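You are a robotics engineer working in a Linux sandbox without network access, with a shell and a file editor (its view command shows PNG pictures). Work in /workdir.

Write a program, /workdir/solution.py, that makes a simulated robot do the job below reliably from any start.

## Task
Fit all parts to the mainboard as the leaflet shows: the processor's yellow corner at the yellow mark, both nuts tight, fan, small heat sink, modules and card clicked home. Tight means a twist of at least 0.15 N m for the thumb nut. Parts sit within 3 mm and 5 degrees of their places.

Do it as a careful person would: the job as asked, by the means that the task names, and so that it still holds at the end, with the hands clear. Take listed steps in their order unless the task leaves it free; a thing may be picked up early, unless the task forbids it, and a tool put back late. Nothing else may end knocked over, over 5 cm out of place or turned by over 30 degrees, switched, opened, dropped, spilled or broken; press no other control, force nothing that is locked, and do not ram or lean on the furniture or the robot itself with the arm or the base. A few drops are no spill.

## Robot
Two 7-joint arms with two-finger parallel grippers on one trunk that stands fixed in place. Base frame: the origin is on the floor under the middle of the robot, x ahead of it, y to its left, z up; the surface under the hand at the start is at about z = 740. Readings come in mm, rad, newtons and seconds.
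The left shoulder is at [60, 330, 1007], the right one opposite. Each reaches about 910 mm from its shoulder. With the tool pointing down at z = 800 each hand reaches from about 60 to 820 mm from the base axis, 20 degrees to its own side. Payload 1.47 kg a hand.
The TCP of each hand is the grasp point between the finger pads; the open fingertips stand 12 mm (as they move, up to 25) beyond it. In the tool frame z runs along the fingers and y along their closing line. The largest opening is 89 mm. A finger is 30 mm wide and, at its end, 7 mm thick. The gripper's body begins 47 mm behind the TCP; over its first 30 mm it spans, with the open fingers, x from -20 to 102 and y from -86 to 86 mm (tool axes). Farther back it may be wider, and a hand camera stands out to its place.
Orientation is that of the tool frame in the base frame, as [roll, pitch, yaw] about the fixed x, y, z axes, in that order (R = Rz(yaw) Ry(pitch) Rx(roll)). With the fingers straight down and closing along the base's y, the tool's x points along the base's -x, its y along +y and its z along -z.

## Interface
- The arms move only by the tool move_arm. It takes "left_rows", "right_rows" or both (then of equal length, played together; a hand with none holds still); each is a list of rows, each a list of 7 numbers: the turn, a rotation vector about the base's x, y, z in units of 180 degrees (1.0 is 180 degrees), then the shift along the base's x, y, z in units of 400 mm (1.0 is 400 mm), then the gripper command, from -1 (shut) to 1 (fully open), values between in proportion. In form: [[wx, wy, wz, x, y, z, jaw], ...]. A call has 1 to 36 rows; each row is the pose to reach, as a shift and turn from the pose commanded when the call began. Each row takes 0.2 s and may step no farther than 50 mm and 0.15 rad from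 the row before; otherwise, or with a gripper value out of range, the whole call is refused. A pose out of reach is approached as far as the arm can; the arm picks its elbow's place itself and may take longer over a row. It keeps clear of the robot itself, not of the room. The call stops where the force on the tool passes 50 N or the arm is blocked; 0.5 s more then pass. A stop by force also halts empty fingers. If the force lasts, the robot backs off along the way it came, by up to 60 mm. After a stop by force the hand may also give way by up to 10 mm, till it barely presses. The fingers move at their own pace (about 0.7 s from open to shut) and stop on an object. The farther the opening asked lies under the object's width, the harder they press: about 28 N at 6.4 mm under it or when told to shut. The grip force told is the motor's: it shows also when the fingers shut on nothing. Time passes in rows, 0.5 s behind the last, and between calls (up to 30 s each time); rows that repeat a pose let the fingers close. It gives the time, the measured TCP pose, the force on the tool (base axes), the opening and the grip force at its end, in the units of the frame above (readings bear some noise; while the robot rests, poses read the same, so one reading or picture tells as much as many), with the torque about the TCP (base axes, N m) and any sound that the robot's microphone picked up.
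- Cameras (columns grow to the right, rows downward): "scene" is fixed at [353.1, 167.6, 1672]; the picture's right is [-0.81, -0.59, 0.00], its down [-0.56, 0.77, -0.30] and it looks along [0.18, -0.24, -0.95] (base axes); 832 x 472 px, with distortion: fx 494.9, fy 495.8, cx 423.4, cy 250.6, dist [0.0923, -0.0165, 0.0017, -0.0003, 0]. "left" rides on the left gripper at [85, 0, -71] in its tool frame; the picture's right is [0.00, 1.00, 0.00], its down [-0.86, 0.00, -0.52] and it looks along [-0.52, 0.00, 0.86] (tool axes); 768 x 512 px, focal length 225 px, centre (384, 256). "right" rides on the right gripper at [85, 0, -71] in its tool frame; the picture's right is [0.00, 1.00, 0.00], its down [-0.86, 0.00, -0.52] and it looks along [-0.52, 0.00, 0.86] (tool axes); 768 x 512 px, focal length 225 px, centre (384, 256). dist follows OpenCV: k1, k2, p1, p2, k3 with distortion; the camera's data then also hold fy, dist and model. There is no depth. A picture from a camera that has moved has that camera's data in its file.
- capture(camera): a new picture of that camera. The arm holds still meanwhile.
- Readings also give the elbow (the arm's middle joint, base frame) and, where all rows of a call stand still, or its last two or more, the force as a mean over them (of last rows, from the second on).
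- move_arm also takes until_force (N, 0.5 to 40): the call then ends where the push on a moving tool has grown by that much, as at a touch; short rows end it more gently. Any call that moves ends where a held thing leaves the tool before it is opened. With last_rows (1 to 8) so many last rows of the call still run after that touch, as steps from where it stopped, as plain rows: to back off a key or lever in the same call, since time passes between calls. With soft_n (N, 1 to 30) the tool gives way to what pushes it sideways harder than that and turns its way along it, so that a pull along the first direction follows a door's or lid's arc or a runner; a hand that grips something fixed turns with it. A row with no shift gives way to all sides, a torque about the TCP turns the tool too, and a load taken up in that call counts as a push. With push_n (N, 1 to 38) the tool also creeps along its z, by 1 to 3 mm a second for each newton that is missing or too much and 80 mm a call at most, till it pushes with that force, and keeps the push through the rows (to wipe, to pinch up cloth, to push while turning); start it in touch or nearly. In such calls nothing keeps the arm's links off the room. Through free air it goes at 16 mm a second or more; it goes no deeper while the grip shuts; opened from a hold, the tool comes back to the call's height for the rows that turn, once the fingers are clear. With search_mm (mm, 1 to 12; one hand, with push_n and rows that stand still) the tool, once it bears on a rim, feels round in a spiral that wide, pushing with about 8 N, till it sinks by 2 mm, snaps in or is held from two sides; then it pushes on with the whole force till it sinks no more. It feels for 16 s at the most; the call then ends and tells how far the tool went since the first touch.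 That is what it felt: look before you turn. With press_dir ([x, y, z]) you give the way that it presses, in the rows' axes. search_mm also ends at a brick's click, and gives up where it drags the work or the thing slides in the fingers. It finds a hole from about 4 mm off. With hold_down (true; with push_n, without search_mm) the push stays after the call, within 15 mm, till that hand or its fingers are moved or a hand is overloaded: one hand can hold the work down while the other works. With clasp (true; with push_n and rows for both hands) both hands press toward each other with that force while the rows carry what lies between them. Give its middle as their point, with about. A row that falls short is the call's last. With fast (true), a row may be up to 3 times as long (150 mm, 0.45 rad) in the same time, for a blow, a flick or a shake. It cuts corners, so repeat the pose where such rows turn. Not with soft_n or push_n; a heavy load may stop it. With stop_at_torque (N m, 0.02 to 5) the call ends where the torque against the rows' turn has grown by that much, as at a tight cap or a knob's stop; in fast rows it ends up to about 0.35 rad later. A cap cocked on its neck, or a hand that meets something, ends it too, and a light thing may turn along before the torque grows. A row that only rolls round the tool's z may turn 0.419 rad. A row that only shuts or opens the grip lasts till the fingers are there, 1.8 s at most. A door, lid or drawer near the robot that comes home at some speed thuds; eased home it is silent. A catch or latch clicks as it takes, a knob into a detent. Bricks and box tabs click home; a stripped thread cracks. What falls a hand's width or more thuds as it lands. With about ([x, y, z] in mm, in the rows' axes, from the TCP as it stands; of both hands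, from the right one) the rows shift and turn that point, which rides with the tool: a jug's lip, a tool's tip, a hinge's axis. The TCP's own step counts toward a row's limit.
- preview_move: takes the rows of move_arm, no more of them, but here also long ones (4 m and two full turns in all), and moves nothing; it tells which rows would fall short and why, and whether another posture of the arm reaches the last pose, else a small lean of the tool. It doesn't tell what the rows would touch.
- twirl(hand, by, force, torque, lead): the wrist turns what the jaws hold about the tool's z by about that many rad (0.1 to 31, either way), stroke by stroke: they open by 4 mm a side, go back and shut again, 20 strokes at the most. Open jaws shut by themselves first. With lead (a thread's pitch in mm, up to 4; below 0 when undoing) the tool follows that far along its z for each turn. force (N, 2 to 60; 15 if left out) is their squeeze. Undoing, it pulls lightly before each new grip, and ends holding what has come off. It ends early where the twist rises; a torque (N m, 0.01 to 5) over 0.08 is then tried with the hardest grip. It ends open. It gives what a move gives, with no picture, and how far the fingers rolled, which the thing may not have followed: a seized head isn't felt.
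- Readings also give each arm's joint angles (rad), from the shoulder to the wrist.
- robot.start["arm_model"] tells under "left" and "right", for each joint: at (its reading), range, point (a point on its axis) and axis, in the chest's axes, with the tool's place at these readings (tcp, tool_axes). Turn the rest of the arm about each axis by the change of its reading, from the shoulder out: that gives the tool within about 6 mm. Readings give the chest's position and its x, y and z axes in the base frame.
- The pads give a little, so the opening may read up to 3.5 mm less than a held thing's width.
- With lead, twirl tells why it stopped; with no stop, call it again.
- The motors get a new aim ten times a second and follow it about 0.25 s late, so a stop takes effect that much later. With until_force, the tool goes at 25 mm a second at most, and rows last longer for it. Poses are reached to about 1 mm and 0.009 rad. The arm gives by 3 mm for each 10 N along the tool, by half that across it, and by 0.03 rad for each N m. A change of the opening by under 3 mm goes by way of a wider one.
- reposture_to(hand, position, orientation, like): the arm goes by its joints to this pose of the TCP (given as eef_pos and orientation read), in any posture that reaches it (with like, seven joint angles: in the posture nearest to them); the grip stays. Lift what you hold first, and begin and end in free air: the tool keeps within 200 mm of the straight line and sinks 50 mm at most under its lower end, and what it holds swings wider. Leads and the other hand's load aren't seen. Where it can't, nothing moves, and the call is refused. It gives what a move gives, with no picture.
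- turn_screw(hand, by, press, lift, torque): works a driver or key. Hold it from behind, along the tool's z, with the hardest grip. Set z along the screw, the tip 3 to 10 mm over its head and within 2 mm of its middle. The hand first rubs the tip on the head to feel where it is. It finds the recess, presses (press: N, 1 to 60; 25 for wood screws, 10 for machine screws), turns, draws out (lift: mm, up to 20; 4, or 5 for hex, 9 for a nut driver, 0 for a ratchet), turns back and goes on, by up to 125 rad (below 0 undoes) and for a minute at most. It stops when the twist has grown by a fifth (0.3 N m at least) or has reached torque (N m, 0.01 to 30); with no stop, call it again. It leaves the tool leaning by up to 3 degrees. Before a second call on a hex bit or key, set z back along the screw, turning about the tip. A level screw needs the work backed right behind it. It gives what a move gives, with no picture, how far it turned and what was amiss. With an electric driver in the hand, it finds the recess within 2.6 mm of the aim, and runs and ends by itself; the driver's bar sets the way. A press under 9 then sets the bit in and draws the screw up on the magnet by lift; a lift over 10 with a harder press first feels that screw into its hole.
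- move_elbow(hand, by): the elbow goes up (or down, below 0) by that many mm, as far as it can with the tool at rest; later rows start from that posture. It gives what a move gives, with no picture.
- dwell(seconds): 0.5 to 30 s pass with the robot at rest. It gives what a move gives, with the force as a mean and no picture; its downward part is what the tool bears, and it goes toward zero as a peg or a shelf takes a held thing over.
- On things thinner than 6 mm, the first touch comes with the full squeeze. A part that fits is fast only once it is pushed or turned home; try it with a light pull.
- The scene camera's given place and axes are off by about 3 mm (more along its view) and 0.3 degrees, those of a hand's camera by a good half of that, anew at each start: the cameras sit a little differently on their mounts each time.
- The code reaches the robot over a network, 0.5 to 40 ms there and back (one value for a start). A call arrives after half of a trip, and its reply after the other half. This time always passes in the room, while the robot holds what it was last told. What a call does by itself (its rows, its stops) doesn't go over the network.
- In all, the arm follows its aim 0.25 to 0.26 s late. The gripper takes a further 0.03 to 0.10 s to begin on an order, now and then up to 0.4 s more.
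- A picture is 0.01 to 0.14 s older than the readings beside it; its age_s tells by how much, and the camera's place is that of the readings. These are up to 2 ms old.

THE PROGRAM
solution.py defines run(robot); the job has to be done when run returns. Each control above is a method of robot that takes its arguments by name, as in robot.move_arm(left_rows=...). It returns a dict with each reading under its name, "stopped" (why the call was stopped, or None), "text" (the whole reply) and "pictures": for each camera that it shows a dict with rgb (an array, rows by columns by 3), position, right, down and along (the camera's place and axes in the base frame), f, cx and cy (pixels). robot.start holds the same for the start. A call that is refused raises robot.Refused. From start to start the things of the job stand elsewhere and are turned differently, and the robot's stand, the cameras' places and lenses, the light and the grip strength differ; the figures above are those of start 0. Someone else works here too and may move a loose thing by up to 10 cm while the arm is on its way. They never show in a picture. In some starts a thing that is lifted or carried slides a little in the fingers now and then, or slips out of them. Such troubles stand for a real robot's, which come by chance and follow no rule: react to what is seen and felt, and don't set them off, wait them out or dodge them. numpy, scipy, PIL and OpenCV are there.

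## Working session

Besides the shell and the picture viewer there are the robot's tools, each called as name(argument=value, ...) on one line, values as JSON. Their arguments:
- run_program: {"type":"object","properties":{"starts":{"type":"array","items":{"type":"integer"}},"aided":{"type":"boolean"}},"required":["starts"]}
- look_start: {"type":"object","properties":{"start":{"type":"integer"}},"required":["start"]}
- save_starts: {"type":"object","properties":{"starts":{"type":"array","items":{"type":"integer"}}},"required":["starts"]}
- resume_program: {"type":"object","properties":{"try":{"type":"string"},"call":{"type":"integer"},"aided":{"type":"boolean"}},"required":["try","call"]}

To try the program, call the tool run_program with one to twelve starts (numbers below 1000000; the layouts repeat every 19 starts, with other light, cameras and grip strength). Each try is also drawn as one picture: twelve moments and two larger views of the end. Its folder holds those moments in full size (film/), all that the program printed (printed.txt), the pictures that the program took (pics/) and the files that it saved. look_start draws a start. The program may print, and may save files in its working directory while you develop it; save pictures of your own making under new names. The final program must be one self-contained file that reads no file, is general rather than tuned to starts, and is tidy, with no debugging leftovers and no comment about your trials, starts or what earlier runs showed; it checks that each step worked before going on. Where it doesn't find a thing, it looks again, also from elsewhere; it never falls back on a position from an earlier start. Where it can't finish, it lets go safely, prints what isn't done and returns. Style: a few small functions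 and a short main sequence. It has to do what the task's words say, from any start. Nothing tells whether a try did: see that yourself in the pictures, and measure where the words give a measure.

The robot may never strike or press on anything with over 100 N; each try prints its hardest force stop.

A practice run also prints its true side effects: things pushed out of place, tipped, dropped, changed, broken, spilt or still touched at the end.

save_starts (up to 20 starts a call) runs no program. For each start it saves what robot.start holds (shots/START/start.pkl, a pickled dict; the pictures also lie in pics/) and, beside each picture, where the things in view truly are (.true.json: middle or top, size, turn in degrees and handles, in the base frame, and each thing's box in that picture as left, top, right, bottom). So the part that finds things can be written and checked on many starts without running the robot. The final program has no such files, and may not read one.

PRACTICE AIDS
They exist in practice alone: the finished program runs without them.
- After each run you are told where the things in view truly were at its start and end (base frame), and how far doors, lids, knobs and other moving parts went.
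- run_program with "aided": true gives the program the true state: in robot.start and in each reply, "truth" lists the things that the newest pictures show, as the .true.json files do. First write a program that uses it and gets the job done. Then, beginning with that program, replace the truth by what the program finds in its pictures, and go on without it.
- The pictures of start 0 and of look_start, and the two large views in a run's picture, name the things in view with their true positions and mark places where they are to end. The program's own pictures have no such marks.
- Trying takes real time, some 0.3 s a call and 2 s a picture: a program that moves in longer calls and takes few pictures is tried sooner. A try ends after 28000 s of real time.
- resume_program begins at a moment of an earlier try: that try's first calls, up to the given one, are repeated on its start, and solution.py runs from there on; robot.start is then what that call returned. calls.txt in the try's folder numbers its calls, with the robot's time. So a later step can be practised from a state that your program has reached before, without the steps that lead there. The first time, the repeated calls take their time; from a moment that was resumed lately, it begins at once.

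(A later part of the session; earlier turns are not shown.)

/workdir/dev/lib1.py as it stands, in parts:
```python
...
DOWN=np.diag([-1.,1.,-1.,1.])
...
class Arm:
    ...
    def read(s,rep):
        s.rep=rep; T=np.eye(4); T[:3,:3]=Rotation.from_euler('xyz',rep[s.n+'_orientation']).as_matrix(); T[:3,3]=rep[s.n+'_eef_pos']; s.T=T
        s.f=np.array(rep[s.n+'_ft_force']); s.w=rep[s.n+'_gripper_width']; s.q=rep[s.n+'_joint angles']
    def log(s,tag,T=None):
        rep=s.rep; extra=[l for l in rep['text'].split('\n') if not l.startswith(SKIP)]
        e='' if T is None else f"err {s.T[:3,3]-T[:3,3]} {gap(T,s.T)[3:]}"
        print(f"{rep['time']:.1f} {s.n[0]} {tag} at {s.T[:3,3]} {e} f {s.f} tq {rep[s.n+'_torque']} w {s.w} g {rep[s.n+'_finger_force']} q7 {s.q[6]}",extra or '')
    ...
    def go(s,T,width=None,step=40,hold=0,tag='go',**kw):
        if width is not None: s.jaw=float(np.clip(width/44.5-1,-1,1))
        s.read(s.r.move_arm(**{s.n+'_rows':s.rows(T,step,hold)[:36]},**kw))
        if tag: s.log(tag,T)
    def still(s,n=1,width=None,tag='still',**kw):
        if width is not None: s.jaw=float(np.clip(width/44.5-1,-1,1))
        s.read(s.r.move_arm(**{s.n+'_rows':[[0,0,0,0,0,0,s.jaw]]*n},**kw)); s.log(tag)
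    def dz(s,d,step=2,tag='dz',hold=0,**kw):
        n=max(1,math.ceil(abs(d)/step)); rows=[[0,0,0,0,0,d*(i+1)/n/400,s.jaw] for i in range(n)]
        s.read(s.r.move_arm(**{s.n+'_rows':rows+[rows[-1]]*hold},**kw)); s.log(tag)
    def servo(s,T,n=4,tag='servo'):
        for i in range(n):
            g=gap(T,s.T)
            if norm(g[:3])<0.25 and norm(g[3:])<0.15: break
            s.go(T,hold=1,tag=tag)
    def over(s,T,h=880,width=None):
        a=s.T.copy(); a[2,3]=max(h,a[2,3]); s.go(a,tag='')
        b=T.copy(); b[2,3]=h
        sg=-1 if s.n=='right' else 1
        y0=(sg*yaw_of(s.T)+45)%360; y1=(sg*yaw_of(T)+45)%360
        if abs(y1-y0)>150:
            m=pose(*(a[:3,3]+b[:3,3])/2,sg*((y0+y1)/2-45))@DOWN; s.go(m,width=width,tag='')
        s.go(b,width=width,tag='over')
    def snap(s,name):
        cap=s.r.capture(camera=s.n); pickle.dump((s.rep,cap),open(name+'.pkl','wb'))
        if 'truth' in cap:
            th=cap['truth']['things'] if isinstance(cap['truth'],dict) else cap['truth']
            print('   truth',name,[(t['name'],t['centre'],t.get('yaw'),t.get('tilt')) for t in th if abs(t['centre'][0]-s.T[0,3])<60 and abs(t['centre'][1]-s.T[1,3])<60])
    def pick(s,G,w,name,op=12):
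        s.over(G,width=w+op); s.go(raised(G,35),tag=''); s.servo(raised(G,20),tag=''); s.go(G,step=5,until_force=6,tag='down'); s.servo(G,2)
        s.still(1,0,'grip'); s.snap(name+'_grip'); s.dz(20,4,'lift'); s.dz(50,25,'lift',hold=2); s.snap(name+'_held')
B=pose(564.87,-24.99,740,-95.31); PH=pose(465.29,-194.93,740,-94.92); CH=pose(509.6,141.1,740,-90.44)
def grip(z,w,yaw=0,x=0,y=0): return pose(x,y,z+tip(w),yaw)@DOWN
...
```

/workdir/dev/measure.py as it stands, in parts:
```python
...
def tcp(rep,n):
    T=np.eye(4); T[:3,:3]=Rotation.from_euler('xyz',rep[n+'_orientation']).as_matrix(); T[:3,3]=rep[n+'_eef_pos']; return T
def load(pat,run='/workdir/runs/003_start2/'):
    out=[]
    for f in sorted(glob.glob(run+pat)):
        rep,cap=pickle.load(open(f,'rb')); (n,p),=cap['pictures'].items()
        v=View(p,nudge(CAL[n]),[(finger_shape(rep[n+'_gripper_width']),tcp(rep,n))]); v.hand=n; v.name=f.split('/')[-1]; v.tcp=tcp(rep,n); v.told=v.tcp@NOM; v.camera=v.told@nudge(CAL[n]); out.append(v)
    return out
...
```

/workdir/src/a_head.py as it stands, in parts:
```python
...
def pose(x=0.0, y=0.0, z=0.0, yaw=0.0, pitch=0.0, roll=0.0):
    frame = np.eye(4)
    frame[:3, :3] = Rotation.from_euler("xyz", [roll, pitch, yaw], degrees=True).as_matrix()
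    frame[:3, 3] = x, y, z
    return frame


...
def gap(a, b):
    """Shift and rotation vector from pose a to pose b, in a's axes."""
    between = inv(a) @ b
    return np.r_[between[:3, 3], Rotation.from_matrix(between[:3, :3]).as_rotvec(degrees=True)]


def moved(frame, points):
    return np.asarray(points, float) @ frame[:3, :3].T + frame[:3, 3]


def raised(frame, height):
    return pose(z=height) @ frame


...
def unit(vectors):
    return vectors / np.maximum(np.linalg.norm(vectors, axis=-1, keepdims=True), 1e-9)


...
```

View /tmp/m.png

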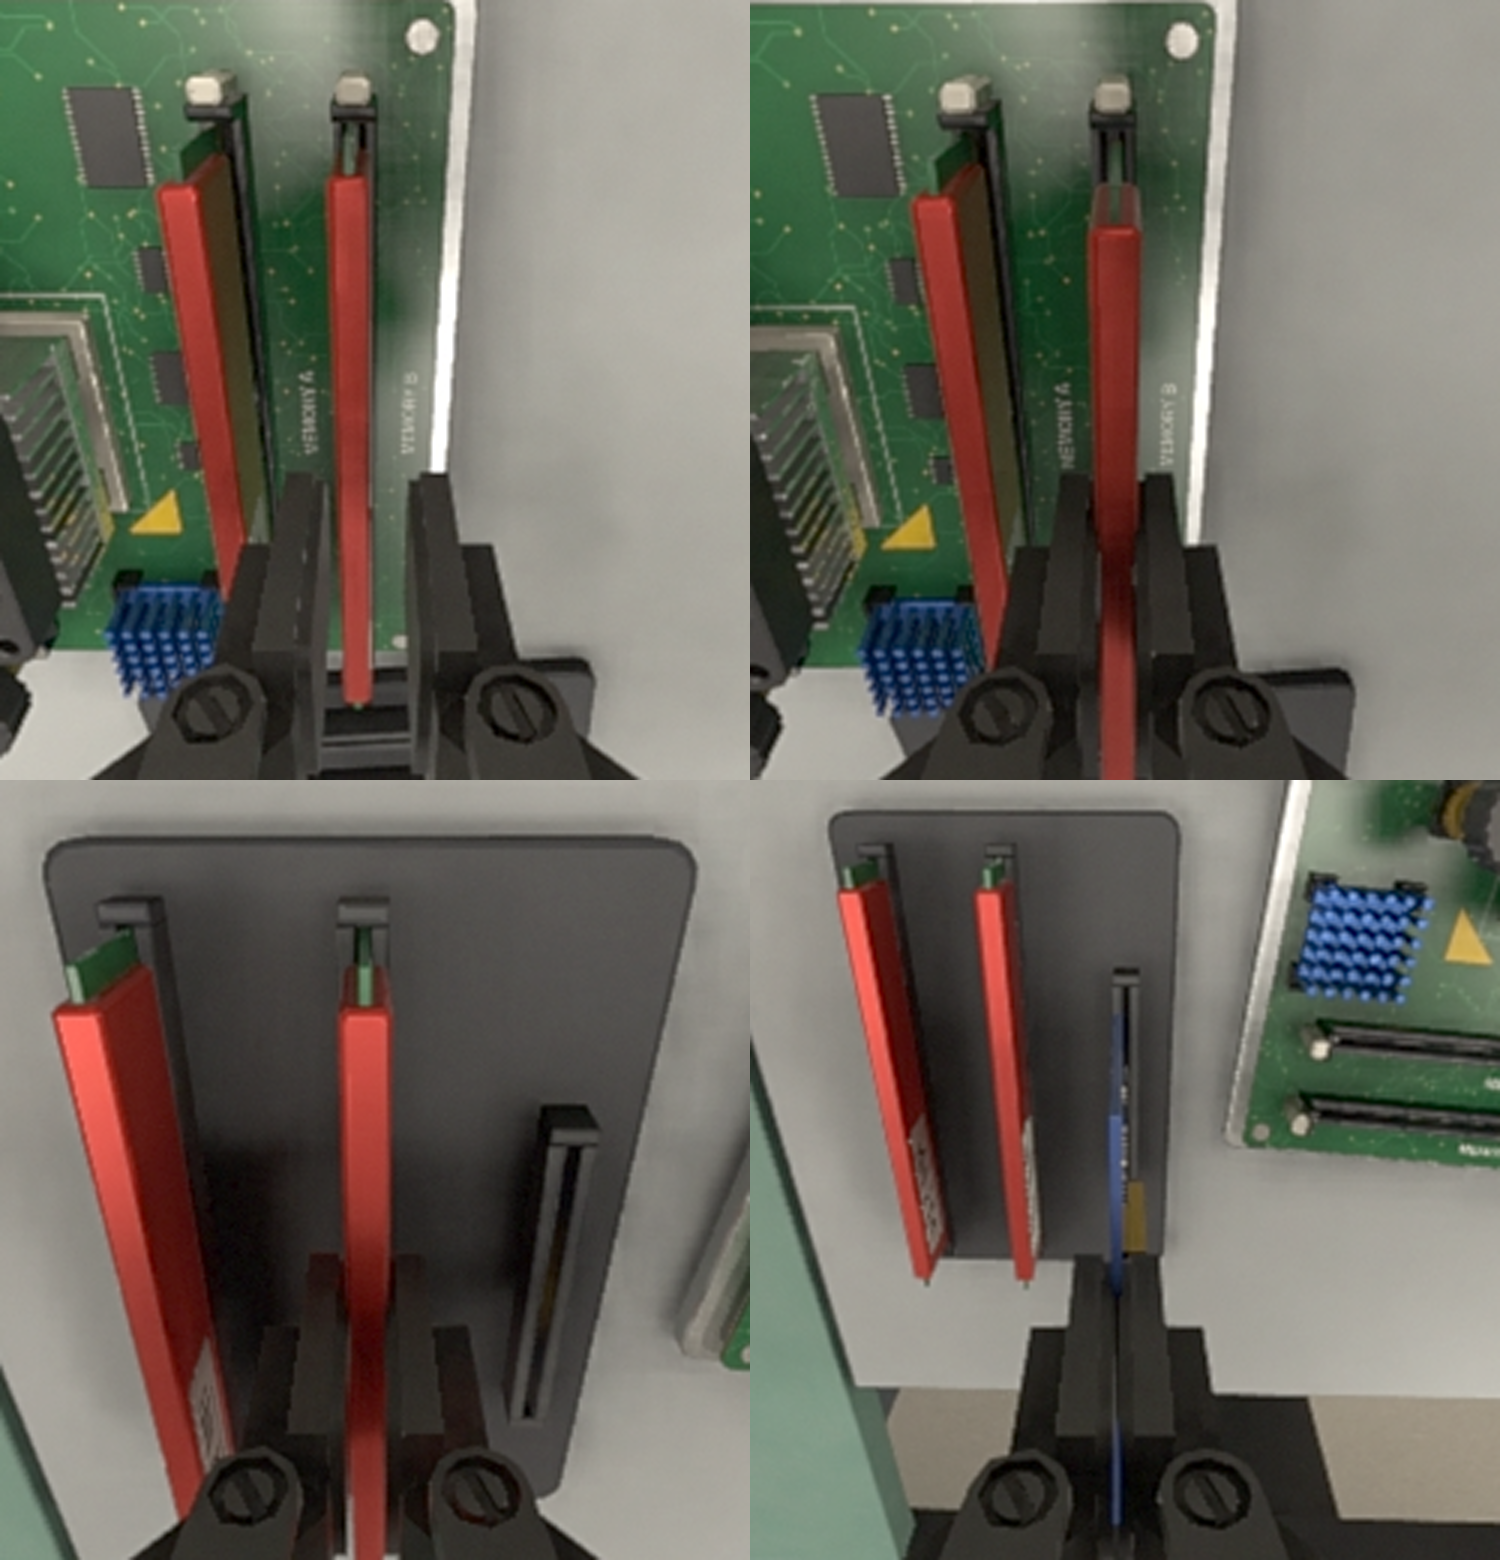

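```bash
cd /workdir; cat > /tmp/v2.py <<'EOF'
import pickle,numpy as np,pprint
s=pickle.load(open('shots/2/start.pkl','rb'))
print([k for k in s]); pprint.pprint(s['arm_model'],width=200); print(s['text'])
EOF
python3 /tmp/v2.py; grep -n "347\.\|34[0-9]\.[0-9] s" runs/006_start2/calls.txt
```

```text
['stopped', 'text', 'time', 'left_eef_pos', 'left_orientation', 'left_ft_force', 'left_torque', 'left_gripper_width', 'left_finger_force', 'left_joint angles', 'left_elbow', 'right_eef_pos', 'right_orientation', 'right_ft_force', 'right_torque', 'right_gripper_width', 'right_finger_force', 'right_joint angles', 'right_elbow', 'chest position', 'chest axes', 'pictures', 'arm_model']
{'left': {'at': [1.20166, -0.41521, -0.78313, 2.06263, -0.29339, 1.38963, -2.62393],
          'axis': [[0.0, 0.0, -1.0], [0.9327, 0.3608, 0.0], [0.1455, -0.3762, -0.9151], [0.4281, 0.8578, -0.2846], [-0.8549, 0.4864, 0.1802], [0.4945, 0.8692, 0.0], [0.0, 0.0, 1.0]],
          'point': [[60.0, 330.0, 0.0], [60.0, 330.0, 0.0], [17.4, 440.2, 268.1], [64.2, 421.8, 283.1], [379.7, 268.1, 294.4], [379.7, 268.1, 294.4], [445.8, 230.5, 197.4]],
          'range': [[-3.05433, 3.05433], [-2.02458, 2.05949], [-3.05433, 3.05433], [-0.05236, 3.15905], [-3.05433, 3.05433], [-1.65806, 3.10669], [-3.05433, 3.05433]],
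          'slides': [False, False, False, False, False, False, False],
          'tcp': [445.8, 230.5, 47.6],
          'tool_axes': [[-1.0, -0.0004, 0.0], [-0.0004, 1.0, 0.0], [0.0, 0.0, -1.0]]},
 'right': {'at': [1.46573, -0.45047, -0.8587, 2.02615, -0.34034, 1.42925, -2.43247],
           'axis': [[0.0, 0.0, 1.0], [-0.9945, 0.1049, 0.0], [-0.0457, -0.433, 0.9002], [-0.5784, 0.7462, 0.3296], [0.7516, 0.6446, -0.1404], [-0.6511, 0.759, -0.0009], [0.0012, -0.0002, -1.0]],
           'point': [[60.0, -330.0, 0.0], [60.0, -330.0, 0.0], [46.6, -456.9, 263.8], [89.4, -430.3, 278.7], [371.4, -222.5, 303.0], [371.4, -222.5, 303.0], [429.2, -173.0, 206.0]],
           'range': [[-3.05433, 3.05433], [-2.02458, 2.05949], [-3.05433, 3.05433], [-0.05236, 3.15905], [-3.05433, 3.05433], [-1.65806, 3.10669], [-3.05433, 3.05433]],
           'slides': [False, False, False, False, False, False, False],
           'tcp': [429.3, -173.0, 56.2],
           'tool_axes': [[-1.0, 0.0002, -0.0012], [0.0002, 1.0, -0.0002], [0.0012, -0.0002, -1.0]]}}
time: 0.0
left_eef_pos: [445.6, 230.7, 1054.7]
left_orientation: [-3.142, 0.0, -3.141]
left_ft_force: [0.0, -0.8, 0.4]
left_torque: [-0.01, 0.01, 0.0]
left_gripper_width: 88.8
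left_finger_force: 0.0
left_joint angles: [1.203, -0.415, -0.784, 2.063, -0.293, 1.389, -2.623]
left_elbow: [62.5, 426.3, 1289.1]
right_eef_pos: [429.2, -173.1, 1063.2]
right_orientation: [3.141, 0.002, -3.142]
right_ft_force: [0.5, 0.4, 0.0]
right_torque: [0.0, -0.01, 0.01]
right_gripper_width: 88.9
right_finger_force: 0.0
right_joint angles: [1.466, -0.45, -0.859, 2.026, -0.34, 1.429, -2.433]
right_elbow: [90.6, -428.1, 1286.4]
chest position: [0.0, 0.0, 1006.8]
chest axes: [[1.0, 0.0004, 0.0], [-0.0004, 1.0, 0.0], [0.0, 0.0, 1.0]]
270:270 340.4 s move_arm
271:271 341.6 s move_arm
272:272 342.3 s move_arm
273:273 343.4 s move_arm
274:274 344.1 s move_arm
275:275 345.2 s move_arm
276:276 345.9 s move_arm
277:277 347.0 s move_arm
278:278 347.0 s capture
279:279 347.9 s move_arm
280:280 349.8 s move_arm
```

```bash
cd /workdir; cat > /tmp/v3.py <<'EOF'
exec(open('/workdir/dev/measure.py').read())
class Chain:
    def __init__(s,start,n):
        m=start['arm_model'][n]; chest=np.eye(4); chest[:3,:3]=np.array(start['chest axes']).T; chest[:3,3]=start['chest position']
        s.at=np.array(m['at']); s.ax=unit(np.array(m['axis'])@chest[:3,:3].T); s.pt=moved(chest,m['point']); s.rng=np.array(m['range'])
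        T=np.eye(4); T[:3,:3]=Rotation.from_matrix(np.array(m['tool_axes']).T).as_matrix(); T[:3,3]=m['tcp']; s.T0=chest@T
    def fk(s,q):
        F=np.eye(4); A=[];P=[]
        for a,p,d in zip(s.ax,s.pt,q-s.at):
            A.append(F[:3,:3]@a); P.append(moved(F,p)); G=np.eye(4); G[:3,:3]=cv2.Rodrigues(a*d)[0]; G[:3,3]=p-G[:3,:3]@p; F=F@G
        T=F@s.T0; A=np.array(A);P=np.array(P)
        return T,np.vstack([np.cross(A,T[:3,3]-P).T,A.T])
st=pickle.load(open('shots/2/start.pkl','rb'))
R='/workdir/runs/006_start2/'
for n,h in [('fan_home','left'),('small_home','left'),('flash_home','right'),('cell_home','right'),('card_home','left'),('mem0_home','left'),('mem1_home','left')]:
    rep,cap=pickle.load(open(R+n+'.pkl','rb')); c=Chain(st,h); T,J=c.fk(np.array(rep[h+'_joint angles']))
    C=J@np.diag(1/np.array([1500,1500,1000,1000,1000,800,800.]))@J.T/1000
    F=np.array(rep[h+'_ft_force']); M=np.array(rep[h+'_torque'])*1000
    print(n,'fk err',gap(tcp(rep,h),T),'F',F,'C z',C[:3,2],'defl',(C@np.r_[F,M])[:3],np.degrees((C@np.r_[F,M])[3:]),'rigid',np.linalg.solve(C[:3,:3],[0,0,1])/np.linalg.solve(C[:3,:3],[0,0,1])[2]*F[2])
    print(C[:3,:3].ravel())
EOF
python3 /tmp/v3.py
```

```text
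fan_home fk err [-0.3  -1.18  0.47  0.06 -0.01 -0.15] F [-17.5   5.8  36.6] C z [ 0.2  -0.1   0.38] defl [ 2.3  -3.47  9.48] [-0.62 -0.58 -0.17] rigid [-33.3   18.23  36.6 ]
[ 0.32  0.19  0.2   0.19  0.53 -0.1   0.2  -0.1   0.38]
small_home fk err [ 0.21 -0.41  1.58  0.1  -0.21  0.01] F [-17.    4.7  39.5] C z [ 0.21 -0.06  0.29] defl [ 3.39 -1.76  7.51] [-0.47 -0.55 -0.03] rigid [-32.81  12.22  39.5 ]
[ 0.29  0.13  0.21  0.13  0.52 -0.06  0.21 -0.06  0.29]
flash_home fk err [1.26 0.56 0.54 0.13 0.1  0.02] F [-15.8  -6.9  37.1] C z [0.24 0.09 0.39] defl [4.28 1.03 9.46] [ 0.41 -0.79 -0.05] rigid [-33.74 -12.81  37.1 ]
[ 0.31 -0.12  0.24 -0.12  0.58  0.09  0.24  0.09  0.39]
cell_home fk err [0.82 1.22 0.71 0.01 0.03 0.04] F [-16.1 -10.7  39.1] C z [0.22 0.14 0.48] defl [ 4.8   2.54 13.15] [ 0.62 -0.97  0.  ] rigid [-38.58 -23.89  39.1 ]
[ 0.35 -0.2   0.22 -0.2   0.55  0.14  0.22  0.14  0.48]
card_home fk err [ 0.57 -0.05  1.19 -0.04 -0.01  0.05] F [-1.   3.  35.5] C z [ 0.18 -0.11  0.46] defl [ 6.6  -2.17 15.35] [-0.7  -1.45 -0.07] rigid [-37.56  20.4   35.5 ]
[ 0.28  0.2   0.18  0.2   0.56 -0.11  0.18 -0.11  0.46]
mem0_home fk err [-0.96 -0.98  0.82  0.    0.01 -0.11] F [-11.1   5.9  30.9] C z [ 0.21 -0.12  0.33] defl [ 2.95 -2.28  6.79] [-0.55 -0.46  0.  ] rigid [-23.75  14.8   30.9 ]
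[ 0.37  0.16  0.21  0.16  0.5  -0.12  0.21 -0.12  0.33]
mem1_home fk err [-1.42 -0.98  1.16 -0.06 -0.1  -0.13] F [-10.4   6.8  29.7] C z [ 0.2  -0.13  0.3 ] defl [ 2.81 -1.81  5.82] [-0.49 -0.39  0.05] rigid [-21.19  14.14  29.7 ]
[ 0.38  0.14  0.2   0.14  0.48 -0.13  0.2  -0.13  0.3 ]
```

```bash
cd /workdir; cat >> dev/lib1.py <<'EOF'

class Chain:
    def __init__(s,start,n):
        m=start['arm_model'][n]; chest=np.eye(4); chest[:3,:3]=np.array(start['chest axes']).T; chest[:3,3]=start['chest position']
        s.at=np.array(m['at']); s.ax=unit(np.array(m['axis'])@chest[:3,:3].T); s.pt=moved(chest,m['point']); s.rng=np.array(m['range'])
        T=np.eye(4); T[:3,:3]=Rotation.from_matrix(np.array(m['tool_axes']).T).as_matrix(); T[:3,3]=m['tcp']; s.T0=chest@T
    def fk(s,q):
        F=np.eye(4); A=[];P=[]
        for a,p,d in zip(s.ax,s.pt,q-s.at):
            A.append(F[:3,:3]@a); P.append(moved(F,p)); G=np.eye(4); G[:3,:3]=cv2.Rodrigues(a*d)[0]; G[:3,3]=p-G[:3,:3]@p; F=F@G
        T=F@s.T0; A=np.array(A);P=np.array(P)
        return T,np.vstack([np.cross(A,T[:3,3]-P).T,A.T])
    def give(s,q):
        J=s.fk(np.array(q))[1]; return (J@np.diag(1/np.array([1500,1500,1000,1000,1000,800,800.]))@J.T/1000)[:3,:3]
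def shift(A,d,tag='',T=None,n=1,**kw):
    A.read(A.r.move_arm(**{A.n+'_rows':[[0,0,0,*[float(x) for x in np.array(d)/400],A.jaw]]*n},**kw))
    if tag: A.log(tag,T)
def press(A,G,limit=26,n=16):
    C=A.chain.give(A.q)
    for k in range(n):
        goal=min(max(A.f[2],0)+6,limit); e=G[:3,3]-A.T[:3,3]
        d=C[:,2]*(A.f[2]-goal)+0.5*np.r_[e[:2],0]+0.5*C[:,:2]@A.f[:2]
        shift(A,d,'press',G)
        if A.rep.get('heard'): return True
    return False
def relax(A,G):
    C=A.chain.give(A.q); shift(A,C@(A.f-[0,0,1]),'relax',G)
EOF
cat > /tmp/e6.py <<'EOF'
def insert(A,G,name,hover,w,off):
    G=G@pose(*off)
    A.over(G); A.go(raised(G,hover+20),tag=''); A.servo(raised(G,hover),5); A.snap(name+'_over')
    A.dz(-hover-5,1.5,'touch',until_force=4); A.log('rel',G)
    ok=A.rep.get('heard') or press(A,G); print('RESULT',name,off,ok)
    relax(A,G)
    A.snap(name+'_home'); A.still(1,w+8,'open'); A.dz(50,15,hold=1); A.snap(name+'_left')
def run(robot):
    L=Arm(robot,'left'); R=Arm(robot,'right'); L.chain=Chain(robot.start,'left'); R.chain=Chain(robot.start,'right')
    print(robot.start['truth'])
    rng=np.random.default_rng(int(abs(robot.start['pictures']['scene']['position'][0])*100))
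    def off():
        a=rng.integers(4)*np.pi/2; return np.round([1.3*np.cos(a),1.3*np.sin(a),0],1)
    g=grip(16,6,180)
    for k,(x,y,slot) in enumerate([(509.67,141.21,-43),(509.89,176.01,-67)]):
        L.pick(pose(x,y,748,-0.45,0,2)@g,6,f'mem{k}',14)
        insert(L,B@pose(0,slot,16.5)@g,f'mem{k}',20,6,off())
    g=grip(46,2,180); L.pick(pose(509.47,106.12,748,-0.45,0,2)@pose(0,0,0)@g,2,'card',14)
    insert(L,B@pose(0,72,16.5)@g,'card',13,2,off())
    L.over(pose(420,260,900,95)@DOWN,900)
    g=grip(22,7,0); R.pick(PH@pose(0,54,8)@g,7,'flash',14)
    insert(R,B@pose(68,58,18)@g,'flash',13,7,off())
EOF
cat src/a_head.py dev/lib1.py /tmp/e6.py > solution.py
```

```text
(no output)
```

run_program(starts=[2,21,40,59], aided=true)

```text
start 2: the program ran to its end; ended at 161 s after 171 calls; force stops 0; side effects: none; picture: runs/007_start2/film.png
truly, at the start (base frame, mm): mainboard middle [565.0, -25.0, 762.0], turned -95.0 degrees; processor middle [424.0, -167.0, 761.0], turned -95.0 degrees; large heat sink middle [636.0, -233.0, 755.0], turned -84.0 degrees; clock cell middle [476.0, -170.0, 758.0], turned -95.0 degrees; thumb nut middle [411.0, -220.0, 764.0], turned -95.0 degrees; thumb nut middle [457.0, -224.0, 764.0], turned -95.0 degrees; processor fan middle [717.0, 125.0, 747.0], turned -82.0 degrees; small heat sink middle [637.0, 175.0, 749.0], turned 163.0 degrees; flash module middle [519.0, -199.0, 767.0], turned -95.0 degrees; video card middle [509.0, 103.0, 777.0], turned 0.0 degrees; memory module middle [510.0, 176.0, 764.0], turned 0.0 degrees; memory module middle [510.0, 141.0, 764.0], turned 0.0 degrees; parts holder middle [465.0, -195.0, 751.0], turned -95.0 degrees; card holder middle [510.0, 141.0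, 749.0], turned -90.0 degrees; large red button middle [508.0, 410.0, 755.0], turned -90.0 degrees; large green button middle [568.0, 410.0, 755.0], turned -90.0 degrees
truly, at the end (base frame, mm): mainboard middle [565.0, -25.0, 762.0], turned -95.0 degrees; processor middle [424.0, -167.0, 761.0], turned -95.0 degrees; large heat sink middle [636.0, -233.0, 755.0], turned -84.0 degrees; clock cell middle [476.0, -169.0, 758.0], turned -95.0 degrees; thumb nut middle [411.0, -220.0, 764.0], turned -95.0 degrees; thumb nut middle [457.0, -224.0, 764.0], turned -95.0 degrees; processor fan middle [717.0, 125.0, 747.0], turned -82.0 degrees; small heat sink middle [637.0, 175.0, 749.0], turned 163.0 degrees; flash module middle [616.0, -98.0, 776.0], turned -95.0 degrees; video card middle [634.0, -31.0, 786.0], turned -95.0 degrees; memory module middle [498.0, -19.0, 778.0], turned -96.0 degrees; memory module middle [518.0, -19.0, 771.0], turned -95.0 degrees; parts holder middle [466.0, -195.0, 751.0], turned -95.0 degrees; card holder middle [509.0, 141.0, 749.0], turned -90.0 degrees; large red button middle [508.0, 410.0, 755.0], turned -90.0 degrees; large green button middle [568.0, 410.0, 755.0], turned -90.0 degrees
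lash module', [617.0, -96.0, 789.0], -95.0, 0)]
151.3 r touch at [616.2 -98.7 811.9]  f [ 1.6 -2.1  0.4] tq [-0.1, -0.09, 0.02] w 6.7 g 28.2 q7 -1.426 ["stopped in row 6 (right hand): the force on the tool changed by as much as was asked; the commanded pose now lies on the row's line, as far along as the tool got"]
151.3 r rel at [616.2 -98.7 811.9] err [-0.25 -1.93  7.22] [-0.09 -0.11  0.18] f [ 1.6 -2.1  0.4] tq [-0.1, -0.09, 0.02] w 6.7 g 28.2 q7 -1.426 ["stopped in row 6 (right hand): the force on the tool changed by as much as was asked; the commanded pose now lies on the row's line, as far along as the tool got"]
152.1 r press at [616.1 -98.5 811.9] err [-0.35 -1.73  7.22] [-0.21 -0.11  0.18] f [ 1.9 -2.9  0.4] tq [-0.12, -0.08, -0.01] w 6.7 g 28.7 q7 -1.424 
152.8 r press at [616.3 -98.5 810.9] err [-0.15 -1.73  6.22] [-0.21 -0.11  0.18] f [ 1.5 -2.6  2.2] tq [-0.12, -0.08, 0.01] w 6.7 g 27.4 q7 -1.424 
153.5 r press at [616.  -98.5 810.5] err [-0.45 -1.73  5.82] [-0.49 -0.    0.29] f [ 4.  -1.9  3.4] tq [-0.12, -0.14, 0.03] w 6.7 g 27.9 q7 -1.424 
154.2 r press at [616.1 -98.6 809.7] err [-0.35 -1.83  5.02] [-0.38 -0.    0.18] f [ 2.1 -2.4  5.9] tq [-0.09, -0.05, -0.02] w 6.7 g 28.0 q7 -1.428 
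154.9 r press at [615.8 -98.8 808.5] err [-0.65 -2.03  3.82] [-0.61  0.12 -0.11] f [ 2.7 -3.2  6.8] tq [-0.07, -0.13, -0.03] w 6.7 g 28.0 q7 -1.433 
155.6 r press at [615.6 -98.9 808.2] err [-0.85 -2.13  3.52] [-0.78  0.23 -0.11] f [ 3.7 -2.   7.7] tq [-0.05, -0.2, -0.02] w 6.7 g 28.1 q7 -1.436 
156.3 r press at [615.7 -98.8 807.9] err [-0.75 -2.03  3.22] [-0.78  0.23 -0.11] f [ 3.3 -2.3  9.2] tq [-0.03, -0.14, -0.01] w 6.7 g 27.7 q7 -1.436 
157.0 r press at [615.6 -98.8 807. ] err [-0.85 -2.03  2.32] [-0.72  0.17 -0.11] f [ 2.4 -2.1  8.4] tq [-0.06, -0.12, -0.06] w 6.7 g 27.8 q7 -1.436 
157.7 r press at [615.4 -98.9 804. ] err [-1.05 -2.13 -0.68] [-1.06  0.4  -0.22] f [5.4 1.2 8. ] tq [0.0, -0.27, -0.06] w 6.7 g 28.3 q7 -1.442 ['heard: snap']
RESULT flash [1.3 0.  0. ] True
158.4 r relax at [616.  -98.8 804. ] err [-0.45 -2.03 -0.68] [-0.43  0.29 -0.22] f [ 2.1 -0.8  4. ] tq [0.02, -0.12, 0.01] w 6.7 g 27.7 q7 -1.438 
   truth flash_home [('flash module', [616.0, -98.0, 776.0], -95.0, 1)]
159.8 r open at [615.9 -98.8 804. ]  f [-0.2 -0.4  0.6] tq [-0.01, 0.02, -0.01] w 15.0 g 0.1 q7 -1.438 
161.3 r dz at [614.  -98.  849.1]  f [ 1.1 -0.2  0.8] tq [0.0, 0.0, 0.03] w 15.0 g 0.0 q7 -1.396 
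   truth flash_left [('flash module', [616.0, -98.0, 776.0], -95.0, 1)]

start 21: the program ran to its end; ended at 156 s after 163 calls; force stops 0; side effects: none; picture: runs/007_start21/film.png
truly, at the start (base frame, mm): mainboard middle [565.0, -25.0, 762.0], turned -95.0 degrees; processor middle [424.0, -167.0, 761.0], turned -95.0 degrees; large heat sink middle [636.0, -233.0, 755.0], turned -84.0 degrees; clock cell middle [476.0, -170.0, 758.0], turned -95.0 degrees; thumb nut middle [411.0, -220.0, 764.0], turned -95.0 degrees; thumb nut middle [457.0, -224.0, 764.0], turned -95.0 degrees; processor fan middle [717.0, 125.0, 747.0], turned -82.0 degrees; small heat sink middle [637.0, 175.0, 749.0], turned 163.0 degrees; flash module middle [519.0, -199.0, 767.0], turned -95.0 degrees; video card middle [509.0, 103.0, 777.0], turned 0.0 degrees; memory module middle [510.0, 176.0, 764.0], turned 0.0 degrees; memory module middle [510.0, 141.0, 764.0], turned 0.0 degrees; parts holder middle [465.0, -195.0, 751.0], turned -95.0 degrees; card holder middle [510.0, 141.0, 749.0], turned -90.0 degrees; blue lead middle [468.0, -373.0, 742.0]; blue plug middle [591.0, -334.0, 746.0], turned -90.0 degrees
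truly, at the end (base frame, mm): mainboard middle [565.0, -25.0, 762.0], turned -95.0 degrees; processor middle [423.0, -167.0, 761.0], turned -95.0 degrees; large heat sink middle [636.0, -233.0, 755.0], turned -84.0 degrees; clock cell middle [475.0, -170.0, 758.0], turned -95.0 degrees; thumb nut middle [410.0, -220.0, 764.0], turned -95.0 degrees; thumb nut middle [456.0, -224.0, 764.0], turned -95.0 degrees; processor fan middle [717.0, 125.0, 747.0], turned -82.0 degrees; small heat sink middle [637.0, 175.0, 749.0], turned 163.0 degrees; flash module middle [616.0, -98.0, 776.0], turned -95.0 degrees; video card middle [634.0, -31.0, 786.0], turned -95.0 degrees; memory module middle [510.0, 170.0, 768.0], turned -1.0 degrees; memory module middle [522.0, -21.0, 773.0], turned -95.0 degrees; parts holder middle [464.0, -195.0, 751.0], turned -95.0 degrees; card holder middle [510.0, 141.0, 749.0], turned -91.0 degrees; large red button middle [508.0, 410.0, 755.0], turned -90.0 degrees; large green button middle [568.0, 410.0, 755.0], turned -90.0 degrees

144.2 r servo at [618.9 -99.2 818.1] err [ 1.28 -1.01  0.42] [0.21 0.4  0.18] f [ 0.5  0.  -0.7] tq [0.02, 0.01, 0.02] w 7.1 g 27.6 q7 -1.436 
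145.1 r servo at [617.  -97.7 817. ] err [-0.62  0.49 -0.68] [-0.09 -0.29  0.18] f [-0.9  0.4  0.4] tq [-0.04, -0.02, 0.04] w 7.1 g 27.4 q7 -1.428 
   truth flash_over [('flash module', [617.0, -98.0, 790.0], -95.0, 1)]
146.7 r touch at [616.7 -97.8 811.7]  f [-2.3 -0.6  0.8] tq [-0.05, 0.11, -0.02] w 7.1 g 28.1 q7 -1.428 ["stopped in row 5 (right hand): the force on the tool changed by as much as was asked; the commanded pose now lies on the row's line, as far along as the tool got"]
146.7 r rel at [616.7 -97.8 811.7] err [-0.92  0.39  7.02] [ 0.09 -0.4   0.18] f [-2.3 -0.6  0.8] tq [-0.05, 0.11, -0.02] w 7.1 g 28.1 q7 -1.428 ["stopped in row 5 (right hand): the force on the tool changed by as much as was asked; the commanded pose now lies on the row's line, as far along as the tool got"]
147.4 r press at [616.5 -97.9 810.4] err [-1.12  0.29  5.72] [-0.21 -0.29  0.24] f [ 0.9 -0.7  1.5] tq [-0.05, 0.02, 0.0] w 7.1 g 27.9 q7 -1.429 
148.1 r press at [616.2 -97.9 809.7] err [-1.42  0.29  5.02] [-0.43 -0.23  0.18] f [ 2.3 -1.1  2.7] tq [-0.01, -0.07, 0.02] w 7.1 g 27.5 q7 -1.431 
148.8 r press at [616.2 -98.2 809.1] err [-1.42 -0.01  4.42] [-0.32 -0.11  0.06] f [1.2 0.9 4.7] tq [0.01, -0.03, 0.0] w 7.1 g 28.0 q7 -1.435 
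149.5 r press at [616.3 -98.  808. ] err [-1.32  0.19  3.32] [-0.38 -0.12  0.18] f [0.2 0.  6.3] tq [-0.01, -0.06, -0.04] w 7.1 g 27.8 q7 -1.433 
150.2 r press at [616.3 -98.2 806.9] err [-1.32 -0.01  2.22] [-0.38 -0.    0.06] f [0.5 1.  9.3] tq [0.0, 0.0, 0.03] w 7.1 g 27.9 q7 -1.435 
150.9 r press at [616.2 -98.2 804.9] err [-1.42 -0.01  0.22] [-0.49  0.11  0.12] f [ 0.4 -0.3  8.5] tq [0.04, -0.04, 0.03] w 7.1 g 28.4 q7 -1.438 
151.6 r press at [616.2 -98.2 803.7] err [-1.42 -0.01 -0.98] [-0.49  0.11  0.12] f [0.8 1.2 7.9] tq [-0.01, -0.07, -0.01] w 7.1 g 27.3 q7 -1.44 ['heard: snap']
RESULT flash [0.  1.3 0. ] True
152.3 r relax at [616.2 -98.1 803.6] err [-1.42  0.09 -1.08] [-0.49 -0.    0.12] f [2.  0.8 3.8] tq [0.03, -0.12, 0.04] w 7.1 g 27.6 q7 -1.436 
   truth flash_home [('flash module', [616.0, -98.0, 776.0], -95.0, 1)]
154.1 r open at [616.1 -98.1 803.5]  f [-0.1  0.2 -0.8] tq [-0.01, -0.04, 0.02] w 14.9 g 0.1 q7 -1.436 
155.6 r dz at [615.4 -99.5 850.7]  f [-0.1 -0.2  0.4] tq [0.0, -0.01, 0.01] w 14.9 g 0.1 q7 -1.398 
   truth flash_left [('flash module', [616.0, -98.0, 776.0], -95.0, 1)]

start 40: the program ran to its end; ended at 162 s after 167 calls; force stops 0; side effects: none; picture: runs/007_start40/film.png
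truly, at the start (base frame, mm): mainboard middle [565.0, -25.0, 762.0], turned -95.0 degrees; processor middle [424.0, -167.0, 761.0], turned -95.0 degrees; large heat sink middle [636.0, -233.0, 755.0], turned -84.0 degrees; clock cell middle [476.0, -170.0, 758.0], turned -95.0 degrees; thumb nut middle [411.0, -220.0, 764.0], turned -95.0 degrees; thumb nut middle [457.0, -224.0, 764.0], turned -95.0 degrees; processor fan middle [717.0, 125.0, 747.0], turned -82.0 degrees; small heat sink middle [637.0, 175.0, 749.0], turned 163.0 degrees; flash module middle [519.0, -199.0, 767.0], turned -95.0 degrees; video card middle [509.0, 103.0, 777.0], turned 0.0 degrees; memory module middle [510.0, 176.0, 764.0], turned 0.0 degrees; memory module middle [510.0, 141.0, 764.0], turned 0.0 degrees; card holder middle [510.0, 141.0, 749.0], turned -90.0 degrees; parts holder middle [465.0, -195.0, 751.0], turned -95.0 degrees; blue lead middle [468.0, -373.0, 742.0]; large red button middle [508.0, 410.0, 755.0], turned -90.0 degrees
truly, at the end (base frame, mm): mainboard middle [565.0, -25.0, 762.0], turned -95.0 degrees; processor middle [424.0, -167.0, 761.0], turned -95.0 degrees; large heat sink middle [636.0, -233.0, 755.0], turned -84.0 degrees; clock cell middle [476.0, -169.0, 758.0], turned -95.0 degrees; thumb nut middle [411.0, -220.0, 764.0], turned -95.0 degrees; thumb nut middle [457.0, -224.0, 764.0], turned -95.0 degrees; processor fan middle [717.0, 125.0, 747.0], turned -82.0 degrees; small heat sink middle [637.0, 175.0, 749.0], turned 163.0 degrees; flash module middle [616.0, -98.0, 776.0], turned -96.0 degrees; video card middle [509.0, 103.0, 777.0], turned -1.0 degrees; memory module middle [498.0, -19.0, 773.0], turned -95.0 degrees; memory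 module middle [522.0, -21.0, 773.0], turned -95.0 degrees; parts holder middle [465.0, -195.0, 751.0], turned -95.0 degrees; card holder middle [510.0, 141.0, 749.0], turned -90.0 degrees; blue plug middle [591.0, -334.0, 746.0], turned -90.0 degrees; leaflet middle [882.0, -74.0, 873.0], turned -91.0 degrees
 
150.4 r servo at [617.3 -98.  817.8] err [-0.32  0.19  0.12] [ 0.32 -0.34  0.29] f [-0.6  0.1 -0.4] tq [0.0, 0.04, 0.01] w 7.0 g 25.5 q7 -1.403 
151.3 r servo at [617.3 -97.8 818.1] err [-0.32  0.39  0.42] [-0.15  0.29 -0.22] f [0.6 0.1 0.6] tq [0.01, 0.01, 0.0] w 7.0 g 24.4 q7 -1.419 
152.3 r servo at [618.1 -98.5 817.9] err [ 0.48 -0.31  0.22] [-0.21 -0.17  0.29] f [ 0.8  0.9 -0.8] tq [-0.02, 0.0, 0.04] w 7.0 g 24.6 q7 -1.405 
   truth flash_over [('flash module', [618.0, -98.0, 791.0], -96.0, 0)]
154.2 r touch at [616.7 -98.4 810.6]  f [-1.9 -0.1 -0.1] tq [-0.02, 0.12, 0.0] w 7.0 g 24.7 q7 -1.419 ["stopped in row 7 (right hand): the force on the tool changed by as much as was asked; the commanded pose now lies on the row's line, as far along as the tool got"]
154.2 r rel at [616.7 -98.4 810.6] err [-0.92 -0.21  5.92] [ 0.09 -0.17  0.29] f [-1.9 -0.1 -0.1] tq [-0.02, 0.12, 0.0] w 7.0 g 24.7 q7 -1.419 ["stopped in row 7 (right hand): the force on the tool changed by as much as was asked; the commanded pose now lies on the row's line, as far along as the tool got"]
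154.9 r press at [616.4 -98.6 810.1] err [-1.22 -0.41  5.42] [-0.09 -0.11  0.18] f [-1.9  0.9  1.7] tq [0.07, 0.07, -0.01] w 7.0 g 25.2 q7 -1.421 
155.7 r press at [616.1 -98.6 809.6] err [-1.52 -0.41  4.92] [-0.32 -0.    0.18] f [-0.8  0.7  2.5] tq [0.04, 0.01, 0.01] w 7.0 g 25.2 q7 -1.422 
156.4 r press at [616.3 -98.6 808.2] err [-1.32 -0.41  3.52] [-0.09 -0.    0.18] f [-3.3  0.8  6.4] tq [0.03, 0.13, 0.04] w 7.0 g 25.1 q7 -1.422 
157.1 r press at [616.2 -98.6 807.5] err [-1.42 -0.41  2.82] [-0.49 -0.    0.29] f [-1.8 -0.1  8.1] tq [0.02, 0.08, -0.01] w 7.0 g 24.9 q7 -1.421 
157.8 r press at [615.8 -98.7 806.8] err [-1.82 -0.51  2.12] [-0.66  0.11  0.29] f [-1.4 -1.2  9.9] tq [-0.03, 0.07, 0.04] w 7.0 g 24.3 q7 -1.422 
158.6 r press at [616.1 -98.6 803.4] err [-1.52 -0.41 -1.28] [-0.66  0.11  0.29] f [-0.1 -0.5  8.3] tq [0.02, -0.05, -0.02] w 7.0 g 24.4 q7 -1.424 ['heard: snap']
RESULT flash [0.  1.3 0. ] True
159.3 r relax at [616.1 -98.6 803.3] err [-1.52 -0.41 -1.38] [-0.61 -0.    0.29] f [0.8 0.4 5.3] tq [0.02, -0.01, 0.02] w 7.0 g 24.9 q7 -1.422 
   truth flash_home [('flash module', [616.0, -98.0, 776.0], -96.0, 0)]
160.7 r open at [616.1 -98.6 803.2]  f [0.7 0.4 0.4] tq [-0.01, 0.01, 0.01] w 14.6 g 0.1 q7 -1.422 
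162.2 r dz at [613.5 -99.3 850.8]  f [ 0.5  0.6 -0.1] tq [0.0, 0.03, -0.02] w 14.6 g 0.2 q7 -1.386 
   truth flash_left [('flash module', [616.0, -98.0, 776.0], -96.0, 0)]

start 59: the program ran to its end; ended at 165 s after 171 calls; force stops 0; side effects: none; picture: runs/007_start59/film.png
truly, at the start (base frame, mm): mainboard middle [565.0, -25.0, 762.0], turned -95.0 degrees; processor middle [424.0, -167.0, 761.0], turned -95.0 degrees; large heat sink middle [636.0, -233.0, 755.0], turned -84.0 degrees; clock cell middle [476.0, -170.0, 758.0], turned -95.0 degrees; thumb nut middle [411.0, -220.0, 764.0], turned -95.0 degrees; thumb nut middle [457.0, -224.0, 764.0], turned -95.0 degrees; processor fan middle [717.0, 125.0, 747.0], turned -82.0 degrees; small heat sink middle [637.0, 175.0, 749.0], turned 163.0 degrees; flash module middle [519.0, -199.0, 767.0], turned -95.0 degrees; video card middle [509.0, 103.0, 777.0], turned 0.0 degrees; memory module middle [510.0, 176.0, 764.0], turned 0.0 degrees; memory module middle [510.0, 141.0, 764.0], turned 0.0 degrees; parts holder middle [465.0, -195.0, 751.0], turned -95.0 degrees; card holder middle [510.0, 141.0, 749.0], turned -90.0 degrees; blue lead middle [468.0, -373.0, 742.0]; blue plug middle [591.0, -334.0, 746.0], turned -90.0 degrees
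truly, at the end (base frame, mm): mainboard middle [565.0, -25.0, 762.0], turned -95.0 degrees; processor middle [424.0, -167.0, 761.0], turned -95.0 degrees; large heat sink middle [636.0, -233.0, 755.0], turned -84.0 degrees; clock cell middle [476.0, -170.0, 758.0], turned -95.0 degrees; thumb nut middle [411.0, -220.0, 764.0], turned -95.0 degrees; thumb nut middle [457.0, -224.0, 764.0], turned -95.0 degrees; processor fan middle [717.0, 125.0, 747.0], turned -82.0 degrees; small heat sink middle [637.0, 175.0, 749.0], turned 163.0 degrees; flash module middle [616.0, -98.0, 776.0], turned -96.0 degrees; video card middle [634.0, -32.0, 786.0], turned -95.0 degrees; memory module middle [510.0, 175.0, 764.0], turned -1.0 degrees; memory module middle [522.0, -21.0, 777.0], turned -95.0 degrees; parts holder middle [465.0, -195.0, 751.0], turned -95.0 degrees; card holder middle [510.0, 141.0, 749.0], turned -91.0 degrees; large red button middle [508.0, 410.0, 755.0], turned -90.0 degrees; large green button middle [568.0, 410.0, 755.0], turned -90.0 degrees
 row's line, as far along as the tool got"]
153.4 r rel at [615.6 -98.8 811.5] err [ 0.57 -0.85  6.82] [-0.72 -0.12  0.18] f [ 2.1 -0.5 -0.2] tq [-0.03, -0.05, -0.01] w 6.8 g 28.0 q7 -1.436 ["stopped in row 7 (right hand): the force on the tool changed by as much as was asked; the commanded pose now lies on the row's line, as far along as the tool got"]
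154.1 r press at [615.1 -99.  811.7] err [ 0.07 -1.05  7.02] [-0.78  0.17  0.29] f [6.9 0.1 0.3] tq [0.0, -0.32, -0.01] w 6.8 g 28.0 q7 -1.438 
154.8 r press at [615.2 -98.9 811.1] err [ 0.17 -0.95  6.42] [-0.61  0.11  0.29] f [ 5.1 -0.4  2.8] tq [-0.02, -0.25, 0.0] w 6.8 g 27.9 q7 -1.438 
155.5 r press at [615.2 -98.9 810. ] err [ 0.17 -0.95  5.32] [-0.78  0.23  0.29] f [ 5.  -0.2  3.6] tq [0.01, -0.26, 0.01] w 6.8 g 28.4 q7 -1.438 
156.2 r press at [615.  -99.  809.6] err [-0.03 -1.05  4.92] [-1.01  0.28  0.3 ] f [5.6 0.8 3.9] tq [0.03, -0.27, -0.03] w 6.8 g 28.0 q7 -1.442 
156.9 r press at [614.9 -99.  809.2] err [-0.13 -1.05  4.52] [-1.12  0.4   0.3 ] f [7.5 1.2 4.5] tq [0.03, -0.35, 0.05] w 6.8 g 27.4 q7 -1.442 
157.7 r press at [614.8 -99.  808.9] err [-0.23 -1.05  4.22] [-1.12  0.28  0.3 ] f [6.8 0.1 6.8] tq [-0.01, -0.35, -0.01] w 6.8 g 28.3 q7 -1.44 
158.4 r press at [615.  -98.8 807.8] err [-0.03 -0.85  3.12] [-1.12  0.28  0.3 ] f [ 7.9 -0.2  6.5] tq [0.02, -0.33, 0.01] w 6.8 g 28.2 q7 -1.442 
159.1 r press at [614.9 -98.8 807.3] err [-0.13 -0.85  2.62] [-1.3   0.51  0.3 ] f [7.3 0.9 7.3] tq [0.01, -0.35, -0.02] w 7.5 g 28.0 q7 -1.443 
159.8 r press at [614.7 -99.2 806.9] err [-0.33 -1.25  2.22] [-1.3   0.51  0.3 ] f [ 7.6 -0.3  8.6] tq [0.01, -0.35, -0.02] w 7.5 g 28.2 q7 -1.443 
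160.5 r press at [614.6 -99.2 806.4] err [-0.43 -1.25  1.72] [-1.3   0.51  0.3 ] f [ 6.3  1.  10.5] tq [0.02, -0.29, -0.01] w 7.5 g 28.0 q7 -1.445 
161.3 r press at [614.9 -99.  803.7] err [-0.13 -1.05 -0.98] [-1.3   0.51  0.3 ] f [6.4 0.1 7.7] tq [0.04, -0.3, -0.01] w 7.5 g 27.5 q7 -1.445 ['heard: snap']
RESULT flash [-0.  -1.3  0. ] True
162.0 r relax at [615.4 -99.  803.5] err [ 0.37 -1.05 -1.18] [-0.61  0.4   0.18] f [4.  0.3 5.5] tq [0.02, -0.15, -0.05] w 7.5 g 27.8 q7 -1.445 
   truth flash_home [('flash module', [616.0, -98.0, 776.0], -96.0, 2)]
163.3 r open at [615.4 -98.9 803.5]  f [0.2 0.6 0.4] tq [0.03, 0.0, -0.02] w 14.8 g 0.0 q7 -1.443 
164.8 r dz at [ 611.6 -100.1  849.7]  f [-0.2  0.5 -1.3] tq [0.0, 0.0, -0.01] w 14.8 g 0.0 q7 -1.405 
   truth flash_left [('flash module', [616.0, -98.0, 776.0], -96.0, 2)]
```

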